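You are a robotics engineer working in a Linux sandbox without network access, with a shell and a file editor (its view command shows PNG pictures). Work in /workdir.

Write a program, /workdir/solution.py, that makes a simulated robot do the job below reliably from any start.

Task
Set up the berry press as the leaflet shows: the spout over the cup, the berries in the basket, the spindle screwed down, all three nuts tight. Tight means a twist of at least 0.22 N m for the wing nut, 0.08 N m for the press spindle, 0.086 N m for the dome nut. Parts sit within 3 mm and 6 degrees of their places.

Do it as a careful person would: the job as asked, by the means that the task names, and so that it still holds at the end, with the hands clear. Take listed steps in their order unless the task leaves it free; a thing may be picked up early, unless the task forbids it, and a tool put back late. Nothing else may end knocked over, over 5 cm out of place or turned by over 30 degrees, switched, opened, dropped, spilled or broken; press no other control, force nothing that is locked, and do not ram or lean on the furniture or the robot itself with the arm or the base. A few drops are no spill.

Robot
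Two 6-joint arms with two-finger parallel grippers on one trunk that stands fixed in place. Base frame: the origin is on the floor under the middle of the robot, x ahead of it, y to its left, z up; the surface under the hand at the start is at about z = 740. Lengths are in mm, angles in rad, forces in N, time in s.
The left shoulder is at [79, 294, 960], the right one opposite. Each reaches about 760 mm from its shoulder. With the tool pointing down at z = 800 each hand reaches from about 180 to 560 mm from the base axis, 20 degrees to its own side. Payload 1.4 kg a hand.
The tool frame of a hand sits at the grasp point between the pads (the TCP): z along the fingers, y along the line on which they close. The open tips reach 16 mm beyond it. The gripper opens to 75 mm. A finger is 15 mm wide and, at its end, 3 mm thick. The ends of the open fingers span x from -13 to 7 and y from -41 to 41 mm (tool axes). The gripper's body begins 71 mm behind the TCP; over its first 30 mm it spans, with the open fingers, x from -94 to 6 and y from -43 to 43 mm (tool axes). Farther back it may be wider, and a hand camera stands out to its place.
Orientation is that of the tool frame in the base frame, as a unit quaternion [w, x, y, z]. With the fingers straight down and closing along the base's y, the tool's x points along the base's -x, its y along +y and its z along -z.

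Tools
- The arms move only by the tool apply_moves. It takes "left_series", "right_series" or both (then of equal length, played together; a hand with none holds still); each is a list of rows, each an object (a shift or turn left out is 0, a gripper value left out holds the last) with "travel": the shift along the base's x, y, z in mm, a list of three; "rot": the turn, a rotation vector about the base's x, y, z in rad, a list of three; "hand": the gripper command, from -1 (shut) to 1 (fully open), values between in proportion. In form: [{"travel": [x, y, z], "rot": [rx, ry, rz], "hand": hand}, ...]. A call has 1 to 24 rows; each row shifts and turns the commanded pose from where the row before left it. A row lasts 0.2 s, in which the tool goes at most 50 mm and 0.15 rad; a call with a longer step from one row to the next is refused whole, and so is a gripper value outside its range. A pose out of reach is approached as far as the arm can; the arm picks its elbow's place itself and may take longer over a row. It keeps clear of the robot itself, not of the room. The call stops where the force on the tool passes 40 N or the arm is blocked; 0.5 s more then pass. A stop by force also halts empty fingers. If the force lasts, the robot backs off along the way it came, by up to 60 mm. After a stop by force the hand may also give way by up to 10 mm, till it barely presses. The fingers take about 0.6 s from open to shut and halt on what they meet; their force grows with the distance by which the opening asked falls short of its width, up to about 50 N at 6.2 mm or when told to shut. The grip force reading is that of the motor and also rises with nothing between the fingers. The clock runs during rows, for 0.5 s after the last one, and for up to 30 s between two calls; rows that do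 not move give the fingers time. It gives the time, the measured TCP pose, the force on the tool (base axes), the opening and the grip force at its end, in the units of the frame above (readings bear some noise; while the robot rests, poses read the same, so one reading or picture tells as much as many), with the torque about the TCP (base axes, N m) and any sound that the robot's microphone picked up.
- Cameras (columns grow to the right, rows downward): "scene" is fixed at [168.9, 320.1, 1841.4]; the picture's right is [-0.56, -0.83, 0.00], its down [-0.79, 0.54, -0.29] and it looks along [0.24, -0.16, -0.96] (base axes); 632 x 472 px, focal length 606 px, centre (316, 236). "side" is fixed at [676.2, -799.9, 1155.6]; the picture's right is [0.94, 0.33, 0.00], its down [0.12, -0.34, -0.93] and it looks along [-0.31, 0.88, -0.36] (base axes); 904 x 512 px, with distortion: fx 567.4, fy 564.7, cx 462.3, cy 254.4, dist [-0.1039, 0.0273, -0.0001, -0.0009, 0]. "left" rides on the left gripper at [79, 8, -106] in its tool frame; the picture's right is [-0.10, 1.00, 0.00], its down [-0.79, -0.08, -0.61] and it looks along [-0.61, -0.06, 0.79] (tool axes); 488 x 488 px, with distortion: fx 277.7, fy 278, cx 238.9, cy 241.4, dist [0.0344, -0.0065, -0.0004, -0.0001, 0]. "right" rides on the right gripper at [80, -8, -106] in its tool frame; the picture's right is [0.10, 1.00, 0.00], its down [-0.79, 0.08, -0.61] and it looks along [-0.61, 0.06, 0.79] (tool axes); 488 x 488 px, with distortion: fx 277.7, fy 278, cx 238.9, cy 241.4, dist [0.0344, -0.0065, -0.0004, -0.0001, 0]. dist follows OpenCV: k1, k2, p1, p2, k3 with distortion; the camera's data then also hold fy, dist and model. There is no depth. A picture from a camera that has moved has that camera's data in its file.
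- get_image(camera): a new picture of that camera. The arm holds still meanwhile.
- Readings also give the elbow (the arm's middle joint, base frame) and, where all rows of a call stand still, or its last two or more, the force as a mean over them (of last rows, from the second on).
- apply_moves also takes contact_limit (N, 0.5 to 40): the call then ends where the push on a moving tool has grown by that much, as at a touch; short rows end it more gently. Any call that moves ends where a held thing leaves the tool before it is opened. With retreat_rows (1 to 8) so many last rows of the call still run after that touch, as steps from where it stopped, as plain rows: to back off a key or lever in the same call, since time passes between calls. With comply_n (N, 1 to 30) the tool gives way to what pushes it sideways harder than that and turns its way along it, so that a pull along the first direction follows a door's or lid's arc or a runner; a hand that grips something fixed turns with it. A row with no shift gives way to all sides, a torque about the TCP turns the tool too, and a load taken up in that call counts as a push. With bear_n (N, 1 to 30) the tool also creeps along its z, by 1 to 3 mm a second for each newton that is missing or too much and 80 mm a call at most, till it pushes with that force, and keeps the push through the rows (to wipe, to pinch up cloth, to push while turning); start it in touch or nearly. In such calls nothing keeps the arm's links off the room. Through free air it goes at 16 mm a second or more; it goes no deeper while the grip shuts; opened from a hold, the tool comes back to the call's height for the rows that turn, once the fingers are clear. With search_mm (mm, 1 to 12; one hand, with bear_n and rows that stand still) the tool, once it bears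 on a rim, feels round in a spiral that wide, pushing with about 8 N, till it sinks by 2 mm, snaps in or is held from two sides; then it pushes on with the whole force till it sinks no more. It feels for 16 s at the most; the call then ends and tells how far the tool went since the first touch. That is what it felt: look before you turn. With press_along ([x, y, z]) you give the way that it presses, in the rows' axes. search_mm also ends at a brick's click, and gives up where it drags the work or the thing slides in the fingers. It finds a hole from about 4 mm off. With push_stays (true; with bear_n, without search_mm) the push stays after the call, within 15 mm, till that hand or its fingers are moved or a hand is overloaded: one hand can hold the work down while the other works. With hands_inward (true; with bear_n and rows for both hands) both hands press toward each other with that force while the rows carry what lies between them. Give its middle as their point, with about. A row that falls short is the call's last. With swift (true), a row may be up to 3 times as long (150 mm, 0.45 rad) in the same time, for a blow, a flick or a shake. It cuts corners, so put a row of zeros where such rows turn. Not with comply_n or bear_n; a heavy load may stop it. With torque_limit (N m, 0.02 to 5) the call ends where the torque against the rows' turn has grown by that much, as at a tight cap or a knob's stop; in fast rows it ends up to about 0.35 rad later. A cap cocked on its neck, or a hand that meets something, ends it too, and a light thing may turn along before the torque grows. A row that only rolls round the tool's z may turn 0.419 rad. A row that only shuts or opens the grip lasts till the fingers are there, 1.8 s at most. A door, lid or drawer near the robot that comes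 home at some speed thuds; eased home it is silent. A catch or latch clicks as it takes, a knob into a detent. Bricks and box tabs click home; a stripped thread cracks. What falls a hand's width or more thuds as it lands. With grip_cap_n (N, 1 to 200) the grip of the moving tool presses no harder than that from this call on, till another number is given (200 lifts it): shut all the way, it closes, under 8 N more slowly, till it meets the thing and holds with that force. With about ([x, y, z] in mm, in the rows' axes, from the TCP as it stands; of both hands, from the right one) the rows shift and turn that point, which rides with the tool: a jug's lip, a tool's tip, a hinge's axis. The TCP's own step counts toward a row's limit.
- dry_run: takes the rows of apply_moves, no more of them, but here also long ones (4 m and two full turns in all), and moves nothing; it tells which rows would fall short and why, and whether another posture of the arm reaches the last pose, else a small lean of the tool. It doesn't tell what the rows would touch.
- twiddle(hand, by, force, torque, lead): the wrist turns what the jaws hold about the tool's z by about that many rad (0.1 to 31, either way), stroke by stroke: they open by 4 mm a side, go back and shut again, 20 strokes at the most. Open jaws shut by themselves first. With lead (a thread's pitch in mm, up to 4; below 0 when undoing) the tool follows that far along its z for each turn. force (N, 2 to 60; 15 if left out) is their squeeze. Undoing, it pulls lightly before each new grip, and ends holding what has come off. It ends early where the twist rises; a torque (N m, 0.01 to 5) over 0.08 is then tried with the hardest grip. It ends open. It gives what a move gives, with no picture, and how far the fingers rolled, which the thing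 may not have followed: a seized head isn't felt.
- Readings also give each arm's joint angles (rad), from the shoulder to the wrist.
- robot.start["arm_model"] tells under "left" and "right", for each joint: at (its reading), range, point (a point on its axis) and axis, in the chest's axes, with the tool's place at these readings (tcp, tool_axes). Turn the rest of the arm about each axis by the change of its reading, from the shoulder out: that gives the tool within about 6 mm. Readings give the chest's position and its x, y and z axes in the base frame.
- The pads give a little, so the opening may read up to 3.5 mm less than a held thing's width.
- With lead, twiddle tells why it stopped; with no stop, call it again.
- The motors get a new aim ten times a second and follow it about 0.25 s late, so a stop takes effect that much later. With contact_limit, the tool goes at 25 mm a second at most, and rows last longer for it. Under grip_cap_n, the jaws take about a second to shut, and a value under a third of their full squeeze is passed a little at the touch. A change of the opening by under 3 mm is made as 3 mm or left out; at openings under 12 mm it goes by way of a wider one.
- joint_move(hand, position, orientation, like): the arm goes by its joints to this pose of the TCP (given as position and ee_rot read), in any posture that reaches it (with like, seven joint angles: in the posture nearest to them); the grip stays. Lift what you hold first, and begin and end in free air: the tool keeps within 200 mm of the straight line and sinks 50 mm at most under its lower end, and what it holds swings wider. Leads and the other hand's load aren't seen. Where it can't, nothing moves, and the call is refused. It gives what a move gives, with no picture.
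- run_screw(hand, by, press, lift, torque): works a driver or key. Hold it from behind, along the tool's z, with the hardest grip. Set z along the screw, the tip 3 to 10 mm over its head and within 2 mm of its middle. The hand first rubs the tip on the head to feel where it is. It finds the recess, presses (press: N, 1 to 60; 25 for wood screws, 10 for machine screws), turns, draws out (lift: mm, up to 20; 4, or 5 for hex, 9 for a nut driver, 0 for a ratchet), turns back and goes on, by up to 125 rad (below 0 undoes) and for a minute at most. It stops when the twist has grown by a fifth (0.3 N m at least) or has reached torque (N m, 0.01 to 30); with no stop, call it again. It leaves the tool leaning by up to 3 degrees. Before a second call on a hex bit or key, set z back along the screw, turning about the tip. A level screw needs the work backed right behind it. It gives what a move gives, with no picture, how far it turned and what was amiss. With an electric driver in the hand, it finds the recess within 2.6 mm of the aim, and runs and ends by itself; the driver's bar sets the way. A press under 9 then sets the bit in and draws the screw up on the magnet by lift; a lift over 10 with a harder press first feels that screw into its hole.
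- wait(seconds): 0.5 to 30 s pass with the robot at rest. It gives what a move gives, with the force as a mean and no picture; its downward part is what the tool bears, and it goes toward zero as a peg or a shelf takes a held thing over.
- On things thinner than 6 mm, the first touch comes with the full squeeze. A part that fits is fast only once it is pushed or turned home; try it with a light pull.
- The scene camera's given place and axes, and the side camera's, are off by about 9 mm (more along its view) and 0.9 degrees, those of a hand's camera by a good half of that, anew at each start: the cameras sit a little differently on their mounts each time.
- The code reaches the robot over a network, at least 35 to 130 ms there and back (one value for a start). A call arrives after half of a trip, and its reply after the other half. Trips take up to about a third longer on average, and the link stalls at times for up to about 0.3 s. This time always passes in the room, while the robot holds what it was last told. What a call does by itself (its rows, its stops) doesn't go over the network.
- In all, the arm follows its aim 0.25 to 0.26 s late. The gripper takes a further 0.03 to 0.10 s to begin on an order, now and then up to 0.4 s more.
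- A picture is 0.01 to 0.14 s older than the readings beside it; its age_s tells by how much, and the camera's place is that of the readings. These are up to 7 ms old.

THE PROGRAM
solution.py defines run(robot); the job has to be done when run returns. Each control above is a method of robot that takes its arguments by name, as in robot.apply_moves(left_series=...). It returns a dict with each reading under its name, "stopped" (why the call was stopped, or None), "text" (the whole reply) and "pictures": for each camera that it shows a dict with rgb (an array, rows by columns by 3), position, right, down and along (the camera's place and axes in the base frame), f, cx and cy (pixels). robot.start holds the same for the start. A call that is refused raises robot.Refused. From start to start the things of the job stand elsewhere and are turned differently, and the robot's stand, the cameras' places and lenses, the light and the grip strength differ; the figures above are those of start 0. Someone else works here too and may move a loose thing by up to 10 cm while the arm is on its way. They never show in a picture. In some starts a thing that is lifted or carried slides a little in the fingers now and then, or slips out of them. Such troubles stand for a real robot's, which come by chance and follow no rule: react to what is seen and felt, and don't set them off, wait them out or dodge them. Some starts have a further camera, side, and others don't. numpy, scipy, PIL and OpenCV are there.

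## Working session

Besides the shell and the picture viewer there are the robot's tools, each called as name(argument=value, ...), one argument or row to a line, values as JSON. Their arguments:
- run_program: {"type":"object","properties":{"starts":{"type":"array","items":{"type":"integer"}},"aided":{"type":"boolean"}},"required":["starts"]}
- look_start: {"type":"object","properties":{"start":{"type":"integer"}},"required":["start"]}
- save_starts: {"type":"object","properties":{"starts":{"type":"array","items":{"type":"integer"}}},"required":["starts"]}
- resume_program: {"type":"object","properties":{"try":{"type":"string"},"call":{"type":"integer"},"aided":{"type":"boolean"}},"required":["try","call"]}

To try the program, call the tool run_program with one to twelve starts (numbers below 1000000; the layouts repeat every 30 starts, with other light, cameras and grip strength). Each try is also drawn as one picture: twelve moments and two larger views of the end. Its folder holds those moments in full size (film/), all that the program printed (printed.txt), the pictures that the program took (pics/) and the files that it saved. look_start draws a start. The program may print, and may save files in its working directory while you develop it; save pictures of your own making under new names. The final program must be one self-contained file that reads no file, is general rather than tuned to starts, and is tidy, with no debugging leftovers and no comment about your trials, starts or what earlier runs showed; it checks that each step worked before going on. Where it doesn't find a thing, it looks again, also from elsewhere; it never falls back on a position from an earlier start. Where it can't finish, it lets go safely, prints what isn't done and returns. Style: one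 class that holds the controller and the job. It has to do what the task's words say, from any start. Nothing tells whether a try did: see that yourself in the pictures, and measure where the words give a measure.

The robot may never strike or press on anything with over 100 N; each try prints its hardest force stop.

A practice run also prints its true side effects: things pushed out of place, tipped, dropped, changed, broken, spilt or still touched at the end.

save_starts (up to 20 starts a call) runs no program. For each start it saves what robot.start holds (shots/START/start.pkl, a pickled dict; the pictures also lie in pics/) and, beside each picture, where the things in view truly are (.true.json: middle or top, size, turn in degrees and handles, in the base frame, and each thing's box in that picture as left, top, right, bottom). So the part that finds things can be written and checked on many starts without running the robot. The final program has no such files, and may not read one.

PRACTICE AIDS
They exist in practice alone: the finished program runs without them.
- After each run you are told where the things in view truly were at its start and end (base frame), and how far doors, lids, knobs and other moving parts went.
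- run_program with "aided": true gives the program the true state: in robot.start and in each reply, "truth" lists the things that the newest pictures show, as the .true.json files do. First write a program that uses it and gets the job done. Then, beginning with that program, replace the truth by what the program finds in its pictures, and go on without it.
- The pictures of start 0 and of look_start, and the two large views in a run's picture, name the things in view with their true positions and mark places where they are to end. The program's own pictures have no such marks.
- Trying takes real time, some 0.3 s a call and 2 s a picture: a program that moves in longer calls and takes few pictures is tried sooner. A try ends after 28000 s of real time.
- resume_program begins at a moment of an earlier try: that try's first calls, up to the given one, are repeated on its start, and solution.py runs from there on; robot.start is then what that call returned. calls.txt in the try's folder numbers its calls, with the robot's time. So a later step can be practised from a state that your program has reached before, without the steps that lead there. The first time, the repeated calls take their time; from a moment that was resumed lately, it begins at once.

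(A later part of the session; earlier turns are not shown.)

run_program(
  starts=[102,103,104,105,106,107,108,109,110,111,112,113],
  aided=true,
)

```text
start 102: the program ran to its end; ended at 1323 s after 699 calls; force stops 0; side effects: none; picture: runs/049_start102/film.png
truly, at the start (base frame, mm): berry press frame middle [560.0, 46.0, 830.0], turned -95.0 degrees; enamel juice cup middle [496.0, 508.0, 757.0], turned -28.0 degrees; spouted juice pan middle [567.0, 281.0, 750.0], turned -119.0 degrees; grooved drain disc middle [337.0, 87.0, 745.0], turned 105.0 degrees; perforated press basket middle [592.0, 511.0, 774.0], turned 135.0 degrees; muslin berry parcel middle [419.0, 379.0, 761.0], turned -92.0 degrees; pressing plate middle [504.0, -310.0, 756.0], turned 87.0 degrees; press yoke middle [706.0, -267.0, 750.0], turned 137.0 degrees; cross handle middle [411.0, -157.0, 745.0], turned 59.0 degrees; wing nut middle [373.0, -13.0, 750.0], turned -25.0 degrees; wing nut middle [572.0, -321.0, 750.0], turned -13.0 degrees; press spindle middle [407.0, 139.0, 751.0], turned -160.0 degrees; dome nut middle [339.0, -350.0, 750.0], turned -113.0 degrees; spindle holder middle [545.0, -110.0, 753.0], turned -90.0 degrees
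truly, at the end (base frame, mm): berry press frame middle [363.0, 290.0, 830.0], turned -45.0 degrees; enamel juice cup middle [323.0, 247.0, 769.0], turned 2.0 degrees; spouted juice pan middle [376.0, 302.0, 802.0], turned -46.0 degrees; grooved drain disc middle [388.0, 313.0, 801.0], turned 131.0 degrees; perforated press basket middle [388.0, 312.0, 830.0], turned 161.0 degrees; muslin berry parcel middle [385.0, 312.0, 827.0], turned -112.0 degrees; pressing plate middle [389.0, 311.0, 864.0], turned 155.0 degrees; press yoke middle [386.0, 314.0, 902.0], turned 136.0 degrees; cross handle middle [387.0, 314.0, 943.0], turned 133.0 degrees; wing nut middle [330.0, 370.0, 918.0], turned 10.0 degrees; wing nut middle [444.0, 258.0, 918.0], turned 174.0 degrees; press spindle middle [386.0, 314.0, 918.0], turned -179.0 degrees; dome nut middle [386.0, 314.0, 958.0], turned -59.0 degrees

start 103: the program ran to its end; ended at 1401 s after 699 calls; force stops 0; side effects: none; picture: runs/049_start103/film.png
truly, at the start (base frame, mm): berry press frame middle [542.0, 44.0, 830.0], turned 90.0 degrees; enamel juice cup middle [352.0, -85.0, 757.0], turned 10.0 degrees; spouted juice pan middle [453.0, 240.0, 750.0], turned -103.0 degrees; grooved drain disc middle [341.0, 122.0, 745.0], turned 131.0 degrees; perforated press basket middle [581.0, 295.0, 774.0], turned -169.0 degrees; muslin berry parcel middle [420.0, 447.0, 761.0], turned -70.0 degrees; pressing plate middle [417.0, -369.0, 756.0], turned -139.0 degrees; press yoke middle [641.0, -321.0, 750.0], turned 2.0 degrees; cross handle middle [689.0, -181.0, 745.0], turned -164.0 degrees; wing nut middle [508.0, -243.0, 750.0], turned -92.0 degrees; wing nut middle [405.0, 6.0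, 750.0], turned 122.0 degrees; press spindle middle [346.0, -277.0, 751.0], turned -178.0 degrees; dome nut middle [302.0, -199.0, 750.0], turned 121.0 degrees; spindle holder middle [495.0, -160.0, 753.0], turned -90.0 degrees
truly, at the end (base frame, mm): berry press frame middle [459.0, 157.0, 830.0], turned 67.0 degrees; enamel juice cup middle [514.0, 135.0, 769.0], turned 46.0 degrees; spouted juice pan middle [442.0, 163.0, 802.0], turned 66.0 degrees; grooved drain disc middle [427.0, 169.0, 801.0], turned 123.0 degrees; perforated press basket middle [427.0, 168.0, 830.0], turned 105.0 degrees; muslin berry parcel middle [426.0, 171.0, 827.0], turned -141.0 degrees; pressing plate middle [426.0, 168.0, 864.0], turned -149.0 degrees; press yoke middle [428.0, 171.0, 902.0], turned 68.0 degrees; cross handle middle [428.0, 172.0, 943.0], turned -114.0 degrees; wing nut middle [459.0, 244.0, 918.0], turned -14.0 degrees; wing nut middle [396.0, 97.0, 918.0], turned 153.0 degrees; press spindle middle [428.0, 171.0, 918.0], turned -96.0 degrees; dome nut middle [428.0, 171.0, 958.0], turned 81.0 degrees

start 104: the program ran to its end; ended at 1330 s after 593 calls; force stops 0; side effects: none; picture: runs/049_start104/film.png
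truly, at the start (base frame, mm): berry press frame middle [529.0, 124.0, 830.0], turned -94.0 degrees; enamel juice cup middle [504.0, 563.0, 757.0], turned -126.0 degrees; spouted juice pan middle [582.0, 352.0, 750.0], turned -153.0 degrees; grooved drain disc middle [386.0, 389.0, 745.0], turned 142.0 degrees; perforated press basket middle [661.0, 483.0, 774.0], turned -92.0 degrees; muslin berry parcel middle [397.0, 488.0, 761.0], turned -122.0 degrees; pressing plate middle [373.0, 128.0, 756.0], turned -123.0 degrees; press yoke middle [693.0, -44.0, 750.0], turned 12.0 degrees; cross handle middle [701.0, -198.0, 745.0], turned -38.0 degrees; wing nut middle [430.0, -284.0, 750.0], turned -47.0 degrees; wing nut middle [359.0, -145.0, 750.0], turned 98.0 degrees; press spindle middle [594.0, -212.0, 751.0], turned -105.0 degrees; dome nut middle [463.0, -144.0, 750.0], turned 161.0 degrees; spindle holder middle [545.0, -60.0, 753.0], turned -90.0 degrees
truly, at the end (base frame, mm): berry press frame middle [409.0, 295.0, 830.0], turned -41.0 degrees; enamel juice cup middle [372.0, 250.0, 769.0], turned -97.0 degrees; spouted juice pan middle [422.0, 308.0, 802.0], turned -42.0 degrees; grooved drain disc middle [433.0, 320.0, 801.0], turned 170.0 degrees; perforated press basket middle [434.0, 319.0, 830.0], turned -60.0 degrees; muslin berry parcel middle [431.0, 321.0, 827.0], turned -112.0 degrees; pressing plate middle [433.0, 319.0, 864.0], turned -61.0 degrees; press yoke middle [431.0, 321.0, 902.0], turned -41.0 degrees; cross handle middle [701.0, -198.0, 745.0], turned -38.0 degrees; wing nut middle [430.0, -284.0, 750.0], turned -47.0 degrees; wing nut middle [330.0, 282.0, 760.0], turned 120.0 degrees; press spindle middle [594.0, -212.0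, 751.0], turned -105.0 degrees; dome nut middle [463.0, -144.0, 750.0], turned 161.0 degrees

start 105: the program ran to its end; ended at 1145 s after 580 calls; force stops 0; side effects: none; picture: runs/049_start105/film.png
truly, at the start (base frame, mm): berry press frame middle [390.0, 112.0, 830.0], turned -179.0 degrees; enamel juice cup middle [331.0, 476.0, 757.0], turned 46.0 degrees; spouted juice pan middle [580.0, 214.0, 750.0], turned 88.0 degrees; grooved drain disc middle [601.0, 387.0, 745.0], turned 30.0 degrees; perforated press basket middle [382.0, 383.0, 774.0], turned -15.0 degrees; muslin berry parcel middle [577.0, 528.0, 761.0], turned -77.0 degrees; pressing plate middle [489.0, -327.0, 756.0], turned 177.0 degrees; press yoke middle [712.0, -33.0, 750.0], turned -107.0 degrees; cross handle middle [554.0, -182.0, 745.0], turned 172.0 degrees; wing nut middle [558.0, 67.0, 750.0], turned 84.0 degrees; wing nut middle [351.0, -114.0, 750.0], turned -124.0 degrees; press spindle middle [348.0, -235.0, 751.0], turned 126.0 degrees; dome nut middle [635.0, -108.0, 750.0], turned -90.0 degrees; spindle holder middle [495.0, -60.0, 753.0], turned -90.0 degrees
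truly, at the end (base frame, mm): berry press frame middle [379.0, 163.0, 830.0], turned -149.0 degrees; enamel juice cup middle [347.0, 214.0, 769.0], turned -26.0 degrees; spouted juice pan middle [389.0, 148.0, 802.0], turned -149.0 degrees; grooved drain disc middle [398.0, 134.0, 801.0], turned -27.0 degrees; perforated press basket middle [398.0, 133.0, 830.0], turned 0.0 degrees; muslin berry parcel middle [396.0, 135.0, 827.0], turned -106.0 degrees; pressing plate middle [397.0, 133.0, 864.0], turned -109.0 degrees; press yoke middle [398.0, 134.0, 902.0], turned -149.0 degrees; cross handle middle [398.0, 133.0, 943.0], turned -151.0 degrees; wing nut middle [465.0, 176.0, 918.0], turned 163.0 degrees; wing nut middle [329.0, 92.0, 918.0], turned -126.0 degrees; press spindle middle [398.0, 134.0, 918.0], turned -105.0 degrees; dome nut middle [398.0, 134.0, 958.0], turned -121.0 degrees

start 106: the program ran to its end; ended at 1208 s after 610 calls; force stops 0; side effects: none; picture: runs/049_start106/film.png
truly, at the start (base frame, mm): berry press frame middle [477.0, 45.0, 830.0], turned 173.0 degrees; enamel juice cup middle [352.0, 197.0, 757.0], turned 100.0 degrees; spouted juice pan middle [487.0, 260.0, 750.0], turned -92.0 degrees; grooved drain disc middle [329.0, 370.0, 745.0], turned 76.0 degrees; perforated press basket middle [581.0, 389.0, 774.0], turned -8.0 degrees; muslin berry parcel middle [460.0, 413.0, 761.0], turned -98.0 degrees; pressing plate middle [449.0, -467.0, 756.0], turned -83.0 degrees; press yoke middle [636.0, -319.0, 750.0], turned -52.0 degrees; cross handle middle [485.0, -256.0, 745.0], turned -84.0 degrees; wing nut middle [595.0, -144.0, 750.0], turned 74.0 degrees; wing nut middle [301.0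, -84.0, 750.0], turned -57.0 degrees; press spindle middle [330.0, -318.0, 751.0], turned -152.0 degrees; dome nut middle [441.0, -334.0, 750.0], turned -178.0 degrees; spindle holder middle [495.0, -160.0, 753.0], turned -90.0 degrees
truly, at the end (base frame, mm): berry press frame middle [383.0, 139.0, 830.0], turned 131.0 degrees; enamel juice cup middle [429.0, 177.0, 769.0], turned -30.0 degrees; spouted juice pan middle [370.0, 127.0, 802.0], turned 130.0 degrees; perforated press basket middle [356.0, 117.0, 830.0], turned -92.0 degrees; muslin berry parcel middle [356.0, 121.0, 827.0], turned 166.0 degrees; pressing plate middle [356.0, 117.0, 864.0], turned -59.0 degrees; press yoke middle [358.0, 117.0, 902.0], turned 131.0 degrees; cross handle middle [358.0, 117.0, 943.0], turned 40.0 degrees; wing nut middle [410.0, 57.0, 918.0], turned 34.0 degrees; wing nut middle [305.0, 178.0, 918.0], turned -39.0 degrees; press spindle middle [358.0, 117.0, 918.0], turned -122.0 degrees; dome nut middle [358.0, 117.0, 958.0], turned -176.0 degrees

start 107: the program ran to its end; ended at 1323 s after 677 calls; force stops 0; side effects: none; picture: runs/049_start107/film.png
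truly, at the start (base frame, mm): berry press frame middle [492.0, -21.0, 830.0], turned 9.0 degrees; enamel juice cup middle [382.0, 378.0, 757.0], turned 115.0 degrees; spouted juice pan middle [351.0, 215.0, 750.0], turned 130.0 degrees; grooved drain disc middle [301.0, 51.0, 745.0], turned 39.0 degrees; perforated press basket middle [529.0, 177.0, 774.0], turned 47.0 degrees; muslin berry parcel middle [474.0, 359.0, 761.0], turned -60.0 degrees; pressing plate middle [454.0, -314.0, 756.0], turned -47.0 degrees; press yoke middle [737.0, -178.0, 750.0], turned 47.0 degrees; cross handle middle [428.0, -491.0, 745.0], turned -49.0 degrees; wing nut middle [663.0, -24.0, 750.0], turned -151.0 degrees; wing nut middle [299.0, -210.0, 750.0], turned -134.0 degrees; press spindle middle [382.0, -210.0, 751.0], turned -146.0 degrees; dome nut middle [277.0, -419.0, 750.0], turned 56.0 degrees; spindle holder middle [495.0, -210.0, 753.0], turned -90.0 degrees
truly, at the end (base frame, mm): berry press frame middle [353.0, 107.0, 830.0], turned -26.0 degrees; enamel juice cup middle [327.0, 54.0, 769.0], turned 16.0 degrees; spouted juice pan middle [360.0, 123.0, 802.0], turned -25.0 degrees; grooved drain disc middle [367.0, 137.0, 801.0], turned -33.0 degrees; perforated press basket middle [367.0, 136.0, 830.0], turned 31.0 degrees; muslin berry parcel middle [366.0, 139.0, 827.0], turned -134.0 degrees; pressing plate middle [366.0, 136.0, 864.0], turned -42.0 degrees; press yoke middle [368.0, 137.0, 902.0], turned -25.0 degrees; cross handle middle [368.0, 137.0, 943.0], turned -27.0 degrees; wing nut middle [295.0, 173.0, 918.0], turned -120.0 degrees; wing nut middle [439.0, 103.0, 918.0], turned -135.0 degrees; press spindle middle [368.0, 137.0, 918.0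], turned -131.0 degrees; dome nut middle [368.0, 137.0, 958.0], turned 153.0 degrees

start 108: the program ran to its end; ended at 570 s after 301 calls; force stops 0; side effects: bp yoke is still touched; picture: runs/049_start108/film.png
truly, at the start (base frame, mm): berry press frame middle [492.0, 102.0, 830.0], turned 0.0 degrees; enamel juice cup middle [281.0, 198.0, 757.0], turned 152.0 degrees; spouted juice pan middle [513.0, 322.0, 750.0], turned 64.0 degrees; grooved drain disc middle [373.0, 357.0, 745.0], turned -34.0 degrees; perforated press basket middle [535.0, 514.0, 774.0], turned 87.0 degrees; muslin berry parcel middle [428.0, 472.0, 761.0], turned -109.0 degrees; pressing plate middle [344.0, -53.0, 756.0], turned -96.0 degrees; press yoke middle [628.0, -234.0, 750.0], turned 159.0 degrees; cross handle middle [394.0, -387.0, 745.0], turned -157.0 degrees; wing nut middle [515.0, -36.0, 750.0], turned -25.0 degrees; wing nut middle [525.0, -330.0, 750.0], turned -157.0 degrees; press spindle middle [647.0, 79.0, 751.0], turned 163.0 degrees; dome nut middle [606.0, -119.0, 750.0], turned 130.0 degrees; spindle holder middle [495.0, -110.0, 753.0], turned -90.0 degrees
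truly, at the end (base frame, mm): berry press frame middle [382.0, 113.0, 830.0], turned 8.0 degrees; enamel juice cup middle [392.0, 56.0, 769.0], turned 150.0 degrees; spouted juice pan middle [380.0, 131.0, 802.0], turned 9.0 degrees; grooved drain disc middle [378.0, 147.0, 801.0], turned -111.0 degrees; perforated press basket middle [378.0, 148.0, 830.0], turned 66.0 degrees; muslin berry parcel middle [377.0, 151.0, 827.0], turned -145.0 degrees; pressing plate middle [378.0, 147.0, 864.0], turned -57.0 degrees; press yoke middle [332.0, 142.0, 930.0], turned -169.0 degrees; cross handle middle [394.0, -387.0, 745.0], turned -157.0 degrees; wing nut middle [515.0, -36.0, 750.0], turned -25.0 degrees; wing nut middle [525.0, -330.0, 750.0], turned -157.0 degrees; press spindle middle [647.0, 79.0, 751.0], turned 163.0 degrees; dome nut middle [606.0, -119.0, 750.0], turned 130.0 degrees; spindle holder middle [495.0, -110.0, 753.0], turned -90.0 degrees

start 109: the program ran to its end; ended at 1061 s after 540 calls; force stops 0; side effects: none; picture: runs/049_start109/film.png
truly, at the start (base frame, mm): berry press frame middle [367.0, 86.0, 830.0], turned 13.0 degrees; enamel juice cup middle [547.0, 44.0, 757.0], turned -101.0 degrees; spouted juice pan middle [477.0, 295.0, 750.0], turned 88.0 degrees; grooved drain disc middle [319.0, 467.0, 745.0], turned 178.0 degrees; perforated press basket middle [475.0, 401.0, 774.0], turned -8.0 degrees; muslin berry parcel middle [342.0, 368.0, 761.0], turned -124.0 degrees; pressing plate middle [288.0, -191.0, 756.0], turned 13.0 degrees; press yoke middle [672.0, -55.0, 750.0], turned 18.0 degrees; cross handle middle [479.0, -374.0, 745.0], turned -36.0 degrees; wing nut middle [614.0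, -336.0, 750.0], turned -12.0 degrees; wing nut middle [242.0, -72.0, 750.0], turned -83.0 degrees; press spindle middle [276.0, -301.0, 751.0], turned 176.0 degrees; dome nut middle [378.0, -249.0, 750.0], turned -67.0 degrees; spindle holder middle [445.0, -110.0, 753.0], turned -90.0 degrees; leaflet middle [664.0, 367.0, 873.0], turned -90.0 degrees
truly, at the end (base frame, mm): berry press frame middle [367.0, 86.0, 830.0], turned 13.0 degrees; enamel juice cup middle [379.0, 30.0, 769.0], turned -161.0 degrees; spouted juice pan middle [362.0, 103.0, 802.0], turned 13.0 degrees; grooved drain disc middle [358.0, 119.0, 801.0], turned 86.0 degrees; perforated press basket middle [358.0, 118.0, 830.0], turned -7.0 degrees; muslin berry parcel middle [359.0, 120.0, 827.0], turned -169.0 degrees; pressing plate middle [358.0, 118.0, 864.0], turned 46.0 degrees; press yoke middle [360.0, 120.0, 902.0], turned 13.0 degrees; cross handle middle [360.0, 120.0, 943.0], turned 10.0 degrees; wing nut middle [282.0, 101.0, 918.0], turned 52.0 degrees; wing nut middle [438.0, 137.0, 918.0], turned -24.0 degrees; press spindle middle [360.0, 120.0, 918.0], turned -122.0 degrees; dome nut middle [360.0, 120.0, 958.0], turned -23.0 degrees

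start 110: the program ran to its end; ended at 1406 s after 716 calls; force stops 0; side effects: none; picture: runs/049_start110/film.png
truly, at the start (base frame, mm): berry press frame middle [455.0, 30.0, 830.0], turned -91.0 degrees; enamel juice cup middle [304.0, 80.0, 757.0], turned 17.0 degrees; spouted juice pan middle [441.0, 232.0, 750.0], turned -98.0 degrees; grooved drain disc middle [286.0, 297.0, 745.0], turned -57.0 degrees; perforated press basket middle [298.0, 444.0, 774.0], turned -143.0 degrees; muslin berry parcel middle [412.0, 402.0, 761.0], turned -121.0 degrees; pressing plate middle [297.0, -351.0, 756.0], turned -35.0 degrees; press yoke middle [720.0, -257.0, 750.0], turned -107.0 degrees; cross handle middle [545.0, -259.0, 745.0], turned -7.0 degrees; wing nut middle [239.0, -192.0, 750.0], turned -151.0 degrees; wing nut middle [349.0, -120.0, 750.0], turned 107.0 degrees; press spindle middle [618.0, -40.0, 752.0], turned 48.0 degrees; dome nut middle [492.0, -475.0, 750.0], turned 77.0 degrees; spindle holder middle [445.0, -160.0, 753.0], turned -90.0 degrees
truly, at the end (base frame, mm): berry press frame middle [373.0, 196.0, 830.0], turned -54.0 degrees; enamel juice cup middle [326.0, 160.0, 769.0], turned 99.0 degrees; spouted juice pan middle [387.0, 206.0, 802.0], turned -55.0 degrees; grooved drain disc middle [401.0, 215.0, 801.0], turned -85.0 degrees; perforated press basket middle [401.0, 214.0, 830.0], turned -134.0 degrees; muslin berry parcel middle [399.0, 216.0, 827.0], turned -146.0 degrees; pressing plate middle [401.0, 213.0, 864.0], turned -15.0 degrees; press yoke middle [399.0, 216.0, 902.0], turned -53.0 degrees; cross handle middle [399.0, 216.0, 943.0], turned 34.0 degrees; wing nut middle [352.0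, 281.0, 918.0], turned -16.0 degrees; wing nut middle [447.0, 152.0, 918.0], turned 150.0 degrees; press spindle middle [399.0, 216.0, 918.0], turned 142.0 degrees; dome nut middle [399.0, 216.0, 958.0], turned 111.0 degrees

start 111: the program ran to its end; ended at 962 s after 524 calls; force stops 4, the hardest at 40 N; side effects: none; picture: runs/049_start111/film.png
truly, at the start (base frame, mm): berry press frame middle [474.0, 144.0, 830.0], turned 2.0 degrees; enamel juice cup middle [364.0, 296.0, 757.0], turned -90.0 degrees; spouted juice pan middle [588.0, 421.0, 750.0], turned -92.0 degrees; grooved drain disc middle [543.0, 296.0, 745.0], turned -112.0 degrees; perforated press basket middle [359.0, 453.0, 774.0], turned 155.0 degrees; muslin berry parcel middle [566.0, 520.0, 761.0], turned -73.0 degrees; pressing plate middle [350.0, -238.0, 756.0], turned 111.0 degrees; press yoke middle [356.0, -74.0, 750.0], turned 106.0 degrees; cross handle middle [627.0, -238.0, 745.0], turned 30.0 degrees; wing nut middle [674.0, -115.0, 750.0], turned 78.0 degrees; wing nut middle [470.0, -363.0, 750.0], turned -89.0 degrees; press spindle middle [637.0, 153.0, 751.0], turned 166.0 degrees; dome nut middle [511.0, -217.0, 750.0], turned 42.0 degrees; spindle holder middle [495.0, -60.0, 753.0], turned -90.0 degrees
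truly, at the end (base frame, mm): berry press frame middle [403.0, 143.0, 830.0], turned 10.0 degrees; enamel juice cup middle [415.0, 85.0, 769.0], turned -150.0 degrees; spouted juice pan middle [401.0, 162.0, 802.0], turned 10.0 degrees; grooved drain disc middle [399.0, 177.0, 801.0], turned 158.0 degrees; perforated press basket middle [398.0, 177.0, 830.0], turned 137.0 degrees; muslin berry parcel middle [396.0, 177.0, 827.0], turned -107.0 degrees; pressing plate middle [397.0, 177.0, 864.0], turned -152.0 degrees; press yoke middle [398.0, 177.0, 902.0], turned -170.0 degrees; cross handle middle [627.0, -238.0, 745.0], turned 30.0 degrees; wing nut middle [318.0, 163.0, 918.0], turned 138.0 degrees; wing nut middle [476.0, 190.0, 918.0], turned 49.0 degrees; press spindle middle [637.0, 153.0, 751.0], turned 166.0 degrees; dome nut middle [511.0, -217.0, 750.0], turned 42.0 degrees; spindle holder middle [495.0, -60.0, 753.0], turned -90.0 degrees; leaflet middle [779.0, 370.0, 873.0], turned -90.0 degrees

start 112: the program ran to its end; ended at 1241 s after 644 calls; force stops 0; side effects: none; picture: runs/049_start112/film.png
truly, at the start (base frame, mm): berry press frame middle [617.0, -70.0, 830.0], turned -88.0 degrees; enamel juice cup middle [376.0, -58.0, 757.0], turned -147.0 degrees; spouted juice pan middle [419.0, 98.0, 750.0], turned -91.0 degrees; grooved drain disc middle [372.0, 215.0, 745.0], turned -110.0 degrees; perforated press basket middle [586.0, 161.0, 774.0], turned -3.0 degrees; muslin berry parcel middle [565.0, 334.0, 761.0], turned -116.0 degrees; pressing plate middle [446.0, -427.0, 756.0], turned -97.0 degrees; press yoke middle [727.0, -371.0, 750.0], turned 161.0 degrees; cross handle middle [555.0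, -358.0, 745.0], turned 151.0 degrees; wing nut middle [481.0, -509.0, 750.0], turned -13.0 degrees; wing nut middle [463.0, -317.0, 750.0], turned 6.0 degrees; press spindle middle [361.0, -384.0, 751.0], turned 65.0 degrees; dome nut middle [429.0, -202.0, 750.0], turned 90.0 degrees; spindle holder middle [545.0, -260.0, 753.0], turned -90.0 degrees
truly, at the end (base frame, mm): berry press frame middle [401.0, -163.0, 830.0], turned -159.0 degrees; enamel juice cup middle [382.0, -107.0, 769.0], turned 109.0 degrees; spouted juice pan middle [407.0, -179.0, 802.0], turned -160.0 degrees; grooved drain disc middle [412.0, -194.0, 801.0], turned 135.0 degrees; perforated press basket middle [411.0, -194.0, 830.0], turned -58.0 degrees; muslin berry parcel middle [411.0, -191.0, 827.0], turned -171.0 degrees; pressing plate middle [411.0, -193.0, 864.0], turned -49.0 degrees; press yoke middle [414.0, -194.0, 902.0], turned -160.0 degrees; cross handle middle [414.0, -195.0, 943.0], turned 109.0 degrees; wing nut middle [338.0, -223.0, 918.0], turned 17.0 degrees; wing nut middle [488.0, -166.0, 918.0], turned 15.0 degrees; press spindle middle [414.0, -194.0, 918.0], turned 152.0 degrees; dome nut middle [414.0, -194.0, 958.0], turned 50.0 degrees

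start 113: the program ran to its end; ended at 1243 s after 645 calls; force stops 0; side effects: none; picture: runs/049_start113/film.png
truly, at the start (base frame, mm): berry press frame middle [489.0, 130.0, 830.0], turned 179.0 degrees; enamel juice cup middle [385.0, 462.0, 757.0], turned 32.0 degrees; spouted juice pan middle [562.0, 337.0, 750.0], turned 72.0 degrees; grooved drain disc middle [378.0, 307.0, 745.0], turned -81.0 degrees; perforated press basket middle [501.0, 543.0, 774.0], turned 21.0 degrees; muslin berry parcel middle [428.0, 388.0, 761.0], turned -99.0 degrees; pressing plate middle [376.0, -106.0, 756.0], turned 57.0 degrees; press yoke middle [608.0, -239.0, 750.0], turned 4.0 degrees; cross handle middle [431.0, -315.0, 745.0], turned -162.0 degrees; wing nut middle [621.0, -357.0, 750.0], turned 15.0 degrees; wing nut middle [522.0, -306.0, 750.0], turned 34.0 degrees; press spindle middle [649.0, -10.0, 751.0], turned -14.0 degrees; dome nut middle [376.0, -10.0, 750.0], turned 13.0 degrees; spindle holder middle [545.0, -110.0, 753.0], turned -90.0 degrees
truly, at the end (base frame, mm): berry press frame middle [429.0, 231.0, 830.0], turned 124.0 degrees; enamel juice cup middle [479.0, 263.0, 769.0], turned -148.0 degrees; spouted juice pan middle [414.0, 221.0, 802.0], turned 124.0 degrees; grooved drain disc middle [400.0, 212.0, 801.0], turned 145.0 degrees; perforated press basket middle [400.0, 212.0, 830.0], turned -66.0 degrees; muslin berry parcel middle [399.0, 214.0, 827.0], turned 159.0 degrees; pressing plate middle [400.0, 213.0, 864.0], turned 32.0 degrees; press yoke middle [402.0, 212.0, 902.0], turned 124.0 degrees; cross handle middle [402.0, 213.0, 943.0], turned -58.0 degrees; wing nut middle [446.0, 146.0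, 918.0], turned 43.0 degrees; wing nut middle [356.0, 279.0, 918.0], turned 58.0 degrees; press spindle middle [402.0, 212.0, 918.0], turned 51.0 degrees; dome nut middle [402.0, 212.0, 958.0], turned -13.0 degrees
```

```bash
cd /workdir && cat dev/log.py && python3 dev/log.py 049 2>&1 | cut -c1-220 | head -150
```

```text
# log.py RUNNO: key lines of each start
import sys,glob,re
for run in sorted(glob.glob('/workdir/runs/%s*'%sys.argv[1])):
    print('==',run.split('/')[-1]); n=0; last=''; L=open(run+'/out.txt').read().split('\n'); done=[]
    for i,l in enumerate(L):
        if l.startswith('CHECKPOINT'): last=l.split(' call')[0][11:].replace('_done',''); continue
        if re.match(r'Trouble|CRASH|Not done|The |END|LOST|ASIDE|   SLID|   fell|\w*Error|  File.*solution',l) or ('!!' in l and 'torque grew' not in l):
            print('  [%s] %d: %s'%(last,i+1,re.sub(r'; the commanded.*|stopped in row \d+ |apply_moves stopped: ','',l.strip())[:170]))
== 049_start102
  [berries] 229: SLID [ 7.31  5.23  0.65 -0.32 -0.43 -0.  ]
  [plate] 250: ASIDE spindle left [532.04 438.5  746.5 ]
  [dome] 683: The press is set up.
  [dome] 684: END t 1322.6 cpu 127.967044039 calls 699
== 049_start103
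  [dome] 729: The press is set up.
  [dome] 730: END t 1401.3 cpu 160.467308411 calls 699
== 049_start104
  [survey] 91: SLID [-4.4   1.61  1.62  2.5   2.24  0.06]
  [yoke] 344: !! call 253 ['heard: thud']
  [yoke] 350: Trouble: the fingers missed the wing 1
  [yoke] 359: LOST wing 1 [376.22 372.   916.  ]
  [yoke] 360: Trouble: the wing 1 is not seen in its place
  [yoke] 443: Trouble: the wing 1 is not found
  [yoke] 452: LOST wing 1 [376.18 371.87 916.  ]
  [yoke] 453: Trouble: the wing 1 is not seen in its place
  [yoke] 538: Trouble: the wing 1 is not found
  [yoke] 547: LOST wing 1 [376.34 371.76 916.  ]
  [yoke] 548: Trouble: the wing 1 is not seen in its place
  [yoke] 562: fell short [ -23.5  -104.1    -7.59   -0.61    9.89   37.7 ] [-0.03 -0.5   2.52  0.76  1.77  0.45]
  [yoke] 564: fell short [ -22.89 -104.25   -8.64   -1.37   10.42   37.54] [-0.05 -0.49  2.52  0.75  1.75  0.44]
  [yoke] 566: fell short [-18.01 -99.46  -1.36  -3.43  11.1   34.16] [-0.12 -0.48  2.49  0.76  1.66  0.34]
  [yoke] 567: Trouble: the left arm fell short
  [yoke] 576: LOST wing 1 [376.34 371.78 916.  ]
  [yoke] 577: Trouble: the wing 1 is not seen in its place
  [yoke] 591: fell short [ -4.63 -40.53  -3.75   2.32   7.63  52.94] [ 0.1  -0.59  2.55  0.82  1.86  0.56]
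  [yoke] 593: fell short [ -4.42 -41.22  -3.76   2.05   7.83  52.71] [ 0.1  -0.59  2.55  0.82  1.85  0.55]
  [yoke] 595: fell short [ -4.32 -41.42  -3.75   1.94   7.85  52.67] [ 0.09 -0.59  2.55  0.82  1.85  0.55]
  [yoke] 596: Trouble: the left arm fell short
  [yoke] 605: LOST wing 1 [376.39 371.74 916.  ]
  [yoke] 606: Trouble: the wing 1 is not seen in its place
  [yoke] 686: Trouble: the wing 1 is not found
  [yoke] 695: LOST wing 1 [376.32 371.71 916.  ]
  [yoke] 696: Trouble: the wing 1 is not seen in its place
  [yoke] 775: Trouble: the wing 1 is not found
  [yoke] 784: LOST wing 1 [376.28 371.7  916.  ]
  [yoke] 785: Trouble: the wing 1 is not seen in its place
  [yoke] 865: Trouble: the wing 1 is not found
  [yoke] 866: Not done: wing 1, wing 2, spindle, handle, dome (8 tries failed).
  [yoke] 867: END t 1329.8 cpu 428.795025075 calls 593
== 049_start105
  [dome] 596: The press is set up.
  [dome] 597: END t 1144.7 cpu 120.205409583 calls 580
== 049_start106
  [plate] 304: SLID [-1.39  1.72 -4.71  7.03  5.5  -0.1 ]
  [dome] 635: The press is set up.
  [dome] 636: END t 1208.3 cpu 127.704214588 calls 610
== 049_start107
  [cup] 179: Trouble: the pan does not sit right
  [dome] 701: The press is set up.
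  [dome] 702: END t 1323.3 cpu 132.040871404 calls 677
== 049_start108
  [cup] 129: SLID [-0.08  0.28  1.08 -1.28 -0.97  0.04]
  [plate] 268: !! call 165 (right hand): the held thing left the tool
  [plate] 269: !! call 165 ['heard: thud']
  [plate] 270: Trouble: the right arm was stopped: (right hand): the held thing left the tool
  [plate] 271: LOST yoke [ 641.75 -224.86  905.  ]
  [plate] 315: SLID [-0.67 -0.71 -1.78 -0.93  0.68 -0.49]
  [plate] 336: SLID [ 0.45  0.37 -0.34 -0.37  3.89  0.12]
  [plate] 343: SLID [ 0.33  0.28 -0.12  0.01  3.21  0.19]
  [plate] 350: SLID [-5.15 -0.89  1.6  -1.25  5.9   0.4 ]
  [plate] 363: SLID [-2.31 -0.64 -1.63 -1.9  12.61 -0.41]
  [plate] 383: SLID [-0.41 -0.16 -0.01 -2.2   2.44  0.07]
  [plate] 397: Trouble: the yoke does not go in
  [plate] 398: Trouble: there is no place to put the yoke down
  [plate] 399: Trouble: there is no place to put the yoke down
  [plate] 400: Trouble: there is no place to put the yoke down
  [plate] 401: Trouble: there is no place to put the yoke down
  [plate] 402: Trouble: there is no place to put the yoke down
  [plate] 403: Trouble: there is no place to put the yoke down
  [plate] 404: Not done: yoke, wing 1, wing 2, spindle, handle, dome (8 tries failed).
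  [plate] 405: Trouble: there is no place to put the yoke down
  [plate] 406: Trouble: there is no place to put the yoke down
  [plate] 407: Trouble: there is no place to put the yoke down
  [plate] 408: Trouble: there is no place to put the yoke down
  [plate] 409: Trouble: there is no place to put the yoke down
  [plate] 410: Trouble: there is no place to put the yoke down
  [plate] 411: Trouble: there is no place to put the yoke down
  [plate] 412: Trouble: there is no place to put the yoke down
  [plate] 413: The hands could not be withdrawn.
  [plate] 414: END t 569.7 cpu 139.205694283 calls 301
== 049_start109
  [dome] 555: The press is set up.
  [dome] 556: END t 1061.5 cpu 107.881373897 calls 540
== 049_start110
  [disc] 196: SLID [-1.56  0.01 -5.99  0.01  0.43 -0.  ]
  [plate] 310: !! call 223 (left hand): the held thing left the tool
  [plate] 311: !! call 223 ['heard: thud']
  [plate] 312: Trouble: the left arm was stopped: (left hand): the held thing left the tool
  [plate] 313: LOST yoke [444.46 -16.2  951.92]
  [plate] 343: SLID [-0.3   0.68 -2.78  0.19  0.21 -0.08]
  [plate] 354: SLID [ 0.54 -0.61 -0.01 -2.47 -2.03 -0.14]
  [dome] 726: The press is set up.
  [dome] 727: END t 1406.1 cpu 142.113499435 calls 716
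== 049_start111
  [berries] 208: !! call 119 (left hand): the arm was blocked
  [berries] 209: Trouble: the left arm was stopped: (left hand): the arm was blocked
  [wing 2] 448: !! call 420 (left hand): the arm was blocked
  [wing 2] 449: Trouble: the left arm was stopped: (left hand): the arm was blocked
  [wing 2] 452: Trouble: the spindle is not where it was
  [wing 2] 453: !! call 433 (left hand): the force on the tool passed its limit at 40 N (the readings are from after the stop)
  [wing 2] 454: Trouble: the left arm was stopped: (left hand): the force on the tool passed its limit at 40 N (the readings are from after the stop)
  [wing 2] 455: !! call 436 (left hand): the force on the tool passed its limit at 40 N (the readings are from after the stop)
  [wing 2] 456: Trouble: the left arm was stopped: (left hand): the force on the tool passed its limit at 40 N (the readings are from after the stop)
  [wing 2] 457: !! call 439 (left hand): the force on the tool passed its limit at 40 N (the readings are from after the stop)
  [wing 2] 458: Trouble: the left arm was stopped: (left hand): the force on the tool passed its limit at 40 N (the readings are from after the stop)
  [wing 2] 459: !! call 442 (left hand): the force on the tool passed its limit at 40 N (the readings are from after the stop)
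  [wing 2] 460: Trouble: the left arm was stopped: (left hand): the force on the tool passed its limit at 40 N (the readings are from after the stop)
  [wing 2] 477: !! call 455 (left hand): the arm was blocked
  [wing 2] 479: Trouble: the left arm was stopped: (left hand): the arm was blocked
  [wing 2] 480: !! call 460 (left hand): the arm was blocked
  [wing 2] 481: !! call 461 (left hand): the arm was blocked
  [wing 2] 482: !! call 462 (left hand): the arm was blocked
  [wing 2] 483: Trouble: the left arm was stopped: (left hand): the arm was blocked
  [wing 2] 484: Not done: spindle, handle, dome (8 tries failed).
  [wing 2] 486: fell short [ 387.56 -255.52 -234.11   -9.26  -43.14  172.93] [ 0.41  1.42  0.47  1.24  1.93 -1.91]
  [wing 2] 488: fell short [ 400.97 -262.86 -199.88   15.9    41.32 -174.4 ] [ 0.42  1.38  0.43  1.25  1.93 -1.89]
  [wing 2] 490: fell short [ 404.47 -264.18 -185.39   17.98   40.09 -173.69] [ 0.42  1.35  0.43  1.25  1.93 -1.89]
  [wing 2] 491: Trouble: the left arm fell short
  [wing 2] 492: !! call 473 (left hand): the arm was blocked (hand on something outside)
  [wing 2] 493: !! call 475 (left hand): the arm was blocked (hand on something outside)
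  [wing 2] 494: Trouble: the left arm was stopped: (left hand): the arm was blocked (hand on something outside)
  [wing 2] 495: !! call 477 (left hand): the arm was blocked
  [wing 2] 496: !! call 479 (left hand): the arm was blocked
  [wing 2] 497: Trouble: the left arm was stopped: (left hand): the arm was blocked
  [wing 2] 498: !! call 481 (left hand): the arm was blocked (hand on something outside)
  [wing 2] 499: !! call 486 (left hand): the arm was blocked
  [wing 2] 500: Trouble: the left arm was stopped: (left hand): the arm was blocked
  [wing 2] 501: !! call 495 (left hand): the arm was blocked
  [wing 2] 502: Trouble: the left arm was stopped: (left hand): the arm was blocked
  [wing 2] 504: fell short [ 382.7  -264.35 -193.77   -9.37  -44.17  172.37] [ 0.43  1.38  0.39  1.36  1.94 -1.89]
  [wing 2] 506: fell short [ 384.43 -267.12 -191.04  -10.43  -44.06  172.15] [ 0.44  1.38  0.38  1.36  1.95 -1.89]
  [wing 2] 508: fell short [ 388.31 -268.65 -171.16  -13.59  -43.67  172.82] [ 0.44  1.33  0.41  1.35  1.95 -1.88]
  [wing 2] 509: Trouble: the left arm fell short
  [wing 2] 510: !! call 513 (left hand): the arm was blocked
  [wing 2] 511: !! call 514 (left hand): the arm was blocked
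  [wing 2] 512: !! call 515 (left hand): the arm was blocked (hand on something outside)
  [wing 2] 513: Trouble: the left arm was stopped: (left hand): the arm was blocked (hand on something outside)
  [wing 2] 514: !! call 517 (left hand): the arm was blocked (hand on something outside)
  [wing 2] 515: !! call 518 (left hand): the arm was blocked
  [wing 2] 516: !! call 523 (left hand): the arm was blocked
  [wing 2] 517: Trouble: the left arm was stopped: (left hand): the arm was blocked
  [wing 2] 518: The hands could not be withdrawn.
  [wing 2] 519: END t 961.8 cpu 125.88659322 calls 524
== 049_start112
  [pan] 149: ASIDE dome right [ 350. -480.  740.]
  [plate] 320: !! call 227 (right hand): the arm was blocked (hand on something outside)
  [plate] 321: Trouble: the right arm was stopped: (right hand): the arm was blocked (hand on something outside)
  [plate] 324: Trouble: the yoke is not where it was
```

```bash
cd /workdir && python3 dev/log.py 049 2>&1 | cut -c1-220 | sed -n '150,200p'; sed -n 322,445p runs/049_start104/out.txt | cut -c1-200
```

```text
  [plate] 324: Trouble: the yoke is not where it was
  [dome] 662: The press is set up.
  [dome] 663: END t 1241.0 cpu 146.309956955 calls 644
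== 049_start113
  [wing 2] 444: Trouble: the fingers missed the spindle
  [wing 2] 469: SLID [ -1.75  -1.19  -4.46 -13.82  10.22  -0.19]
  [dome] 629: The press is set up.
  [dome] 630: END t 1242.9 cpu 132.770391414 calls 645
   pinpoint [(4.2, array([-0.28, -7.63, -0.  ])), (2.3, array([-0.25, -7.06, -0.  ])), (-4.9, array([-0.21, -5.77, -0.83]))]
   see 0231 wing 1 share 0.67 chi 0.2 [ 0.01  1.75 -0.45  0.04  0.1   0.07] 
   touch [-0.21  3.99  4.68]
   at grasp [-0.03  0.37  0.42 -0.12  0.07 -0.3 ]
   gap 16.6 [-0.34  0.38  1.12 -0.22  0.16 -0.23] [-1.8  1.5 -0.5]
   see 0239 frame share 0.70 chi 5.3 [-0.07  1.92 -0.63  0.47  0.01  0.4 ] 
   see 0240 frame share 0.70 chi 4.6 [-0.03  1.93 -0.52  0.47 -0.01  0.33] 
   see 0240 wing 1 share 0.63 chi 0.0 [ 0.48  0.07  0.17 -0.21  0.31 -0.19] ERR [2.1  0.43 0.64] tilt 1
   see 0240 wing 1 share 0.65 chi 0.0 [-0.26 -0.09 -0.   -0.76  0.51 -0.3 ] ERR [ 0.26 -0.02  1.66] tilt 1
   line up [-1.34 -0.39 -0.44  0.94 -0.46  0.5 ]
   work in 0 0 [-0.11 -0.63 12.34] [-0.32 -1.14 12.66  0.27 -0.06  0.25] entry 12.4 [2.3 0.6 4.2]
   see 0243 frame share 0.68 chi 5.9 [-0.1   0.02 -0.65  0.47  0.   -0.  ] 
   see 0243 wing 1 share 0.61 chi 0.0 [ 0.55  0.11  0.11 -0.06  0.43  0.09] ERR [2.64 0.91 0.65] tilt 1
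   see 0243 wing 1 share 0.66 chi 0.0 [ 0.43 -0.06 -0.56 -0.71  1.73  0.04] ERR [ 2.76  0.86 -0.02] tilt 1
   seen [-0.38  0.42 12.8   0.41  0.05  0.81]
   pull 9.266355774056933
   work in 0 0 [ 0.4  -0.5  12.01] [ 0.5  -0.39 12.2   0.18 -0.08 -0.09] entry 12.4 [1.7 1.7 3.3]
   see 0248 frame share 0.69 chi 5.0 [-0.51  0.83 -0.9   0.5   0.09  0.01] 
   see 0248 wing 1 share 0.59 chi 0.0 [ 0.56  0.07  0.13 -0.2   0.37 -0.13] ERR [2.32 1.46 0.71] tilt 1
   see 0248 wing 1 share 0.60 chi 0.0 [ 0.08 -0.08  0.39 -0.34  0.47 -0.16] ERR [1.85 1.33 0.97] tilt 1
   seen [ 0.26 -0.9  12.83 -0.01 -0.22 -0.33]
   pull 8.534051999124017
   !! call 253 ['heard: thud']
SCREW wing 1 left lean -15 -92.12026145844463 132.87973854155538
   see 0256 frame share 0.69 chi 3.1 [ 0.09  0.2  -0.38  0.35 -0.03 -0.25] 
   see 0257 frame share 0.69 chi 2.8 [ 0.07  0.26 -0.37  0.34 -0.03 -0.23] 
   land [ 0.4  -0.16  1.17]
   regrip 7.0 474.0
Trouble: the fingers missed the wing 1
   see 0267 frame share 0.75 chi 4.7 [-0.94  2.69 -0.89  0.49  0.12  0.28] 
   see 0267 wing 1 share 0.12 chi 0.0 [ 0.19 -0.11  0.41  0.13  0.13  0.27] ERR [ 41.42  89.55 167.71] tilt 125
   see 0269 frame share 0.78 chi 2.8 [-0.69  2.01 -0.82  0.44  0.06 -0.01] 
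   see 0269 wing 1 share 0.20 chi 0.0 [ 0.01  0.12 -1.08 -0.07 -0.04  0.43] ERR [ 41.28  90.25 166.19] tilt 125
   see 0271 frame share 0.72 chi 5.1 [-2.11  1.74 -1.74  0.49  0.23 -0.12] 
   see 0271 wing 1 share 0.17 chi 0.0 [-0.06  0.26 -2.26 -0.21  0.05 -0.98] ERR [ 41.83  90.39 164.96] tilt 125
   see 0274 frame share 0.68 chi 0.4 [-0.51 -0.84 -0.35 -0.13  0.08 -0.05] 
   see 0274 wing 1 share 0.11 chi 0.0 [ 0.07 -0.04  1.58  0.   -0.07  0.22] ERR [ 41.42  91.71 167.97] tilt 125
LOST wing 1 [376.22 372.   916.  ]
Trouble: the wing 1 is not seen in its place
   find frame 3.9 frame same [422.56 313.31]
   find leaflet 4.5 leaflet same [823.73 363.77]
   find handle 1.4 handle same [ 694.67 -209.8 ]
   find holder 1.6 holder same [537.38 -70.85]
   find dome 1.5 dome same [ 454.5  -156.16]
   find wing 1.0 wing 2 same [ 420.16 -297.42]
LOOK left [147.24 459.3  954.9 ] 504.9 {'wing 1': 0}
   find frame 0.2 frame same [435.81 319.99]
   find holder 1.5 holder same [536.54 -52.61]
   see 0278 holder share 0.76 chi 3.7 [-1.54  2.36 -4.48  0.33  0.2  -0.14] 
   find handle 0.5 handle same [ 683.66 -185.  ]
LOOK left [ 279.98  429.79 1090.51] 511.6 {'wing 1': 0}
   find frame 2.8 frame same [435.56 320.6 ]
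   see 0280 frame share 0.74 chi 2.6 [-0.96  1.21 -0.42  0.38  0.08 -0.17] 
   find dome 1.5 dome same [ 459.39 -139.07]
   see 0280 dome share 0.69 chi 1.9 [-2.49  2.04 -2.53  0.2   0.16 -0.04] 
LOOK left [140.63 223.03 954.9 ] 517.8 {'wing 1': 0}
LOOK left [ 159.22  165.83 1127.86] 523.2 {'wing 1': 0}
   find frame 1.7 frame same [435.95 317.93]
   see 0284 frame share 0.67 chi 0.6 [-0.42 -1.18 -0.39 -0.19  0.04 -0.05] 
   find holder 2.0 holder same [549.26 -65.92]
   see 0284 holder share 0.83 chi 0.2 [ 0.83 -1.12  0.46 -0.04 -0.04  0.  ] 
   find handle 1.2 handle same [ 705.27 -206.2 ]
   see 0284 handle share 0.74 chi 0.2 [-0.02 -1.45  0.73 -0.07 -0.02 -0.05] 
   find dome 1.7 dome same [ 465.72 -150.13]
   see 0284 dome share 0.69 chi 0.6 [ 1.29 -1.82  1.64 -0.14 -0.13  0.02] 
LOOK left [ 342.82  542.3  1015.51] 532.9 {'wing 1': 0}
   find frame 0.9 frame same [435.57 321.17]
   see 0287 frame share 0.75 chi 2.5 [-0.84  1.87 -1.31  0.25  0.12  0.01] 
LOOK left [ 161.56  520.29 1127.86] 540.7 {'wing 1': 0}
   find frame 2.1 frame same [431.58 323.9 ]
   see 0289 frame share 0.75 chi 4.7 [-0.75  2.11 -0.96  0.59  0.07 -0.11] 
LOOK right [445.56 -38.51 944.9 ] 553.8 {'wing 1': 0}
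   find frame 1.8 frame same [434.63 320.08]
   see 0293 frame share 0.74 chi 4.4 [-1.63  1.49  3.29  0.19 -0.05  0.05] 
LOOK right [278.11  62.25 944.9 ] 559.5 {'wing 1': 0}
   find frame 1.7 frame same [434.15 322.46]
   see 0295 frame share 0.74 chi 8.6 [-1.4   4.12  5.44  0.62 -0.09  0.05] 
LOOK right [ 170.21 -245.34 1019.9 ] 567.1 {'wing 1': 0}
   find frame 1.4 frame same [438.91 316.03]
   see 0298 frame share 0.74 chi 1.8 [ 3.88 -0.65  3.21  0.14 -0.22 -0.27] 
   find leaflet 1.6 leaflet same [842.05 365.26]
   find holder 2.8 holder same [551.73 -62.84]
   see 0298 holder share 0.90 chi 0.4 [ 1.81  0.56  1.54  0.1  -0.17  0.02] 
   find handle 2.0 handle same [ 707.29 -203.43]
   see 0298 handle share 0.81 chi 0.2 [ 1.38  0.35  1.27  0.03 -0.09 -0.  ] 
   find dome 3.9 dome same [ 467.46 -147.01]
   see 0298 dome share 0.81 chi 0.7 [ 2.16  0.36  1.52  0.07 -0.2  -0.  ] 
   find wing 4.3 wing 2 same [ 433.79 -287.69]
   see 0298 wing 2 share 0.76 chi 0.5 [ 1.95  0.76  0.16  0.06 -0.04  0.09] 
   find spindle 3.0 spindle same [ 560.71 -223.93]
   see 0298 spindle share 0.60 chi 0.3 [ 0.89 -0.99 -0.24 -0.05  0.02  0.07] 
LOOK left [453.85 476.38 945.51] 580.7 {'wing 1': 0}
LOOK right [ 131.5  -409.98 1084.9 ] 591.5 {'wing 1': 0}
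   find frame 1.0 frame same [425.49 309.72]
   see 0304 frame share 0.69 chi 7.6 [-6.72 -0.61 -6.13 -0.3   0.27  0.32] 
   find leaflet 1.3 leaflet same [819.24 355.37]
   find holder 1.8 holder same [541.4  -64.63]
   see 0304 holder share 0.89 chi 2.7 [-4.    2.13 -2.58  0.12  0.37  0.08] 
   find handle 1.5 handle same [ 696.05 -202.44]
   see 0304 handle share 0.81 chi 1.4 [-2.86  2.9  -1.85  0.14  0.19  0.16] 
   find dome 2.4 dome same [ 462.31 -146.79]
   see 0304 dome share 0.82 chi 0.6 [-1.76  1.07 -0.9   0.08  0.16  0.02] 
   find wing 3.1 wing 2 same [ 430.63 -286.46]
   see 0304 wing 2 share 0.77 chi 0.5 [-1.46  1.09 -0.88  0.08  0.14  0.07] 
   find spindle 0.9 spindle same [ 556.02 -222.94]
   see 0304 spindle share 0.59 chi 0.8 [-2.16  1.25 -1.61  0.09  0.2   0.11] 
LOOK left [ 291.51  248.93 1090.51] 602.6 {'wing 1': 0}
   find frame 1.5 frame same [435.2  318.63]
   see 0307 frame share 0.68 chi 2.6 [-0.64 -0.93 -0.19  0.18  0.16 -0.13] 
LOOK right [ 466.69 -281.85 1019.9 ] 613.1 {'wing 1': 0}
   find frame 0.9 frame same [435.4  314.85]
   see 0311 frame share 0.75 chi 0.7 [-0.91 -1.11 -1.11 -0.08 -0.01  0.01] 
   find leaflet 4.5 leaflet same [836.1  369.05]
   find holder 5.0 holder same [547.98 -60.34]
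   see 0311 holder share 0.84 chi 0.7 [-0.47  1.55 -0.33  0.1   0.05 -0.08] 
   find handle 2.0 handle same [ 703.57 -199.92]
   see 0311 handle share 0.81 chi 1.0 [-0.57  2.37  0.06  0.1   0.01  0.27] 
LOOK left [  25.9   429.62 1094.9 ] 623.5 {'wing 1': 0}
   find frame 2.0 frame same [434.55 322.57]
   see 0314 frame share 0.66 chi 6.8 [-1.91  2.65 -2.29  0.7   0.31 -0.07] 
   find leaflet 0.8 leaflet same [833.18 368.  ]
Trouble: the wing 1 is not found
   see 0322 frame share 0.76 chi 4.2 [-0.69  1.2  -0.7   0.46  0.12  0.06] 
   see 0322 wing 1 share 0.10 chi 0.0 [ 0.06 -0.08  0.11  0.06 -0.01  0.05] ERR [ 41.41  89.84 167.39] tilt 125
```

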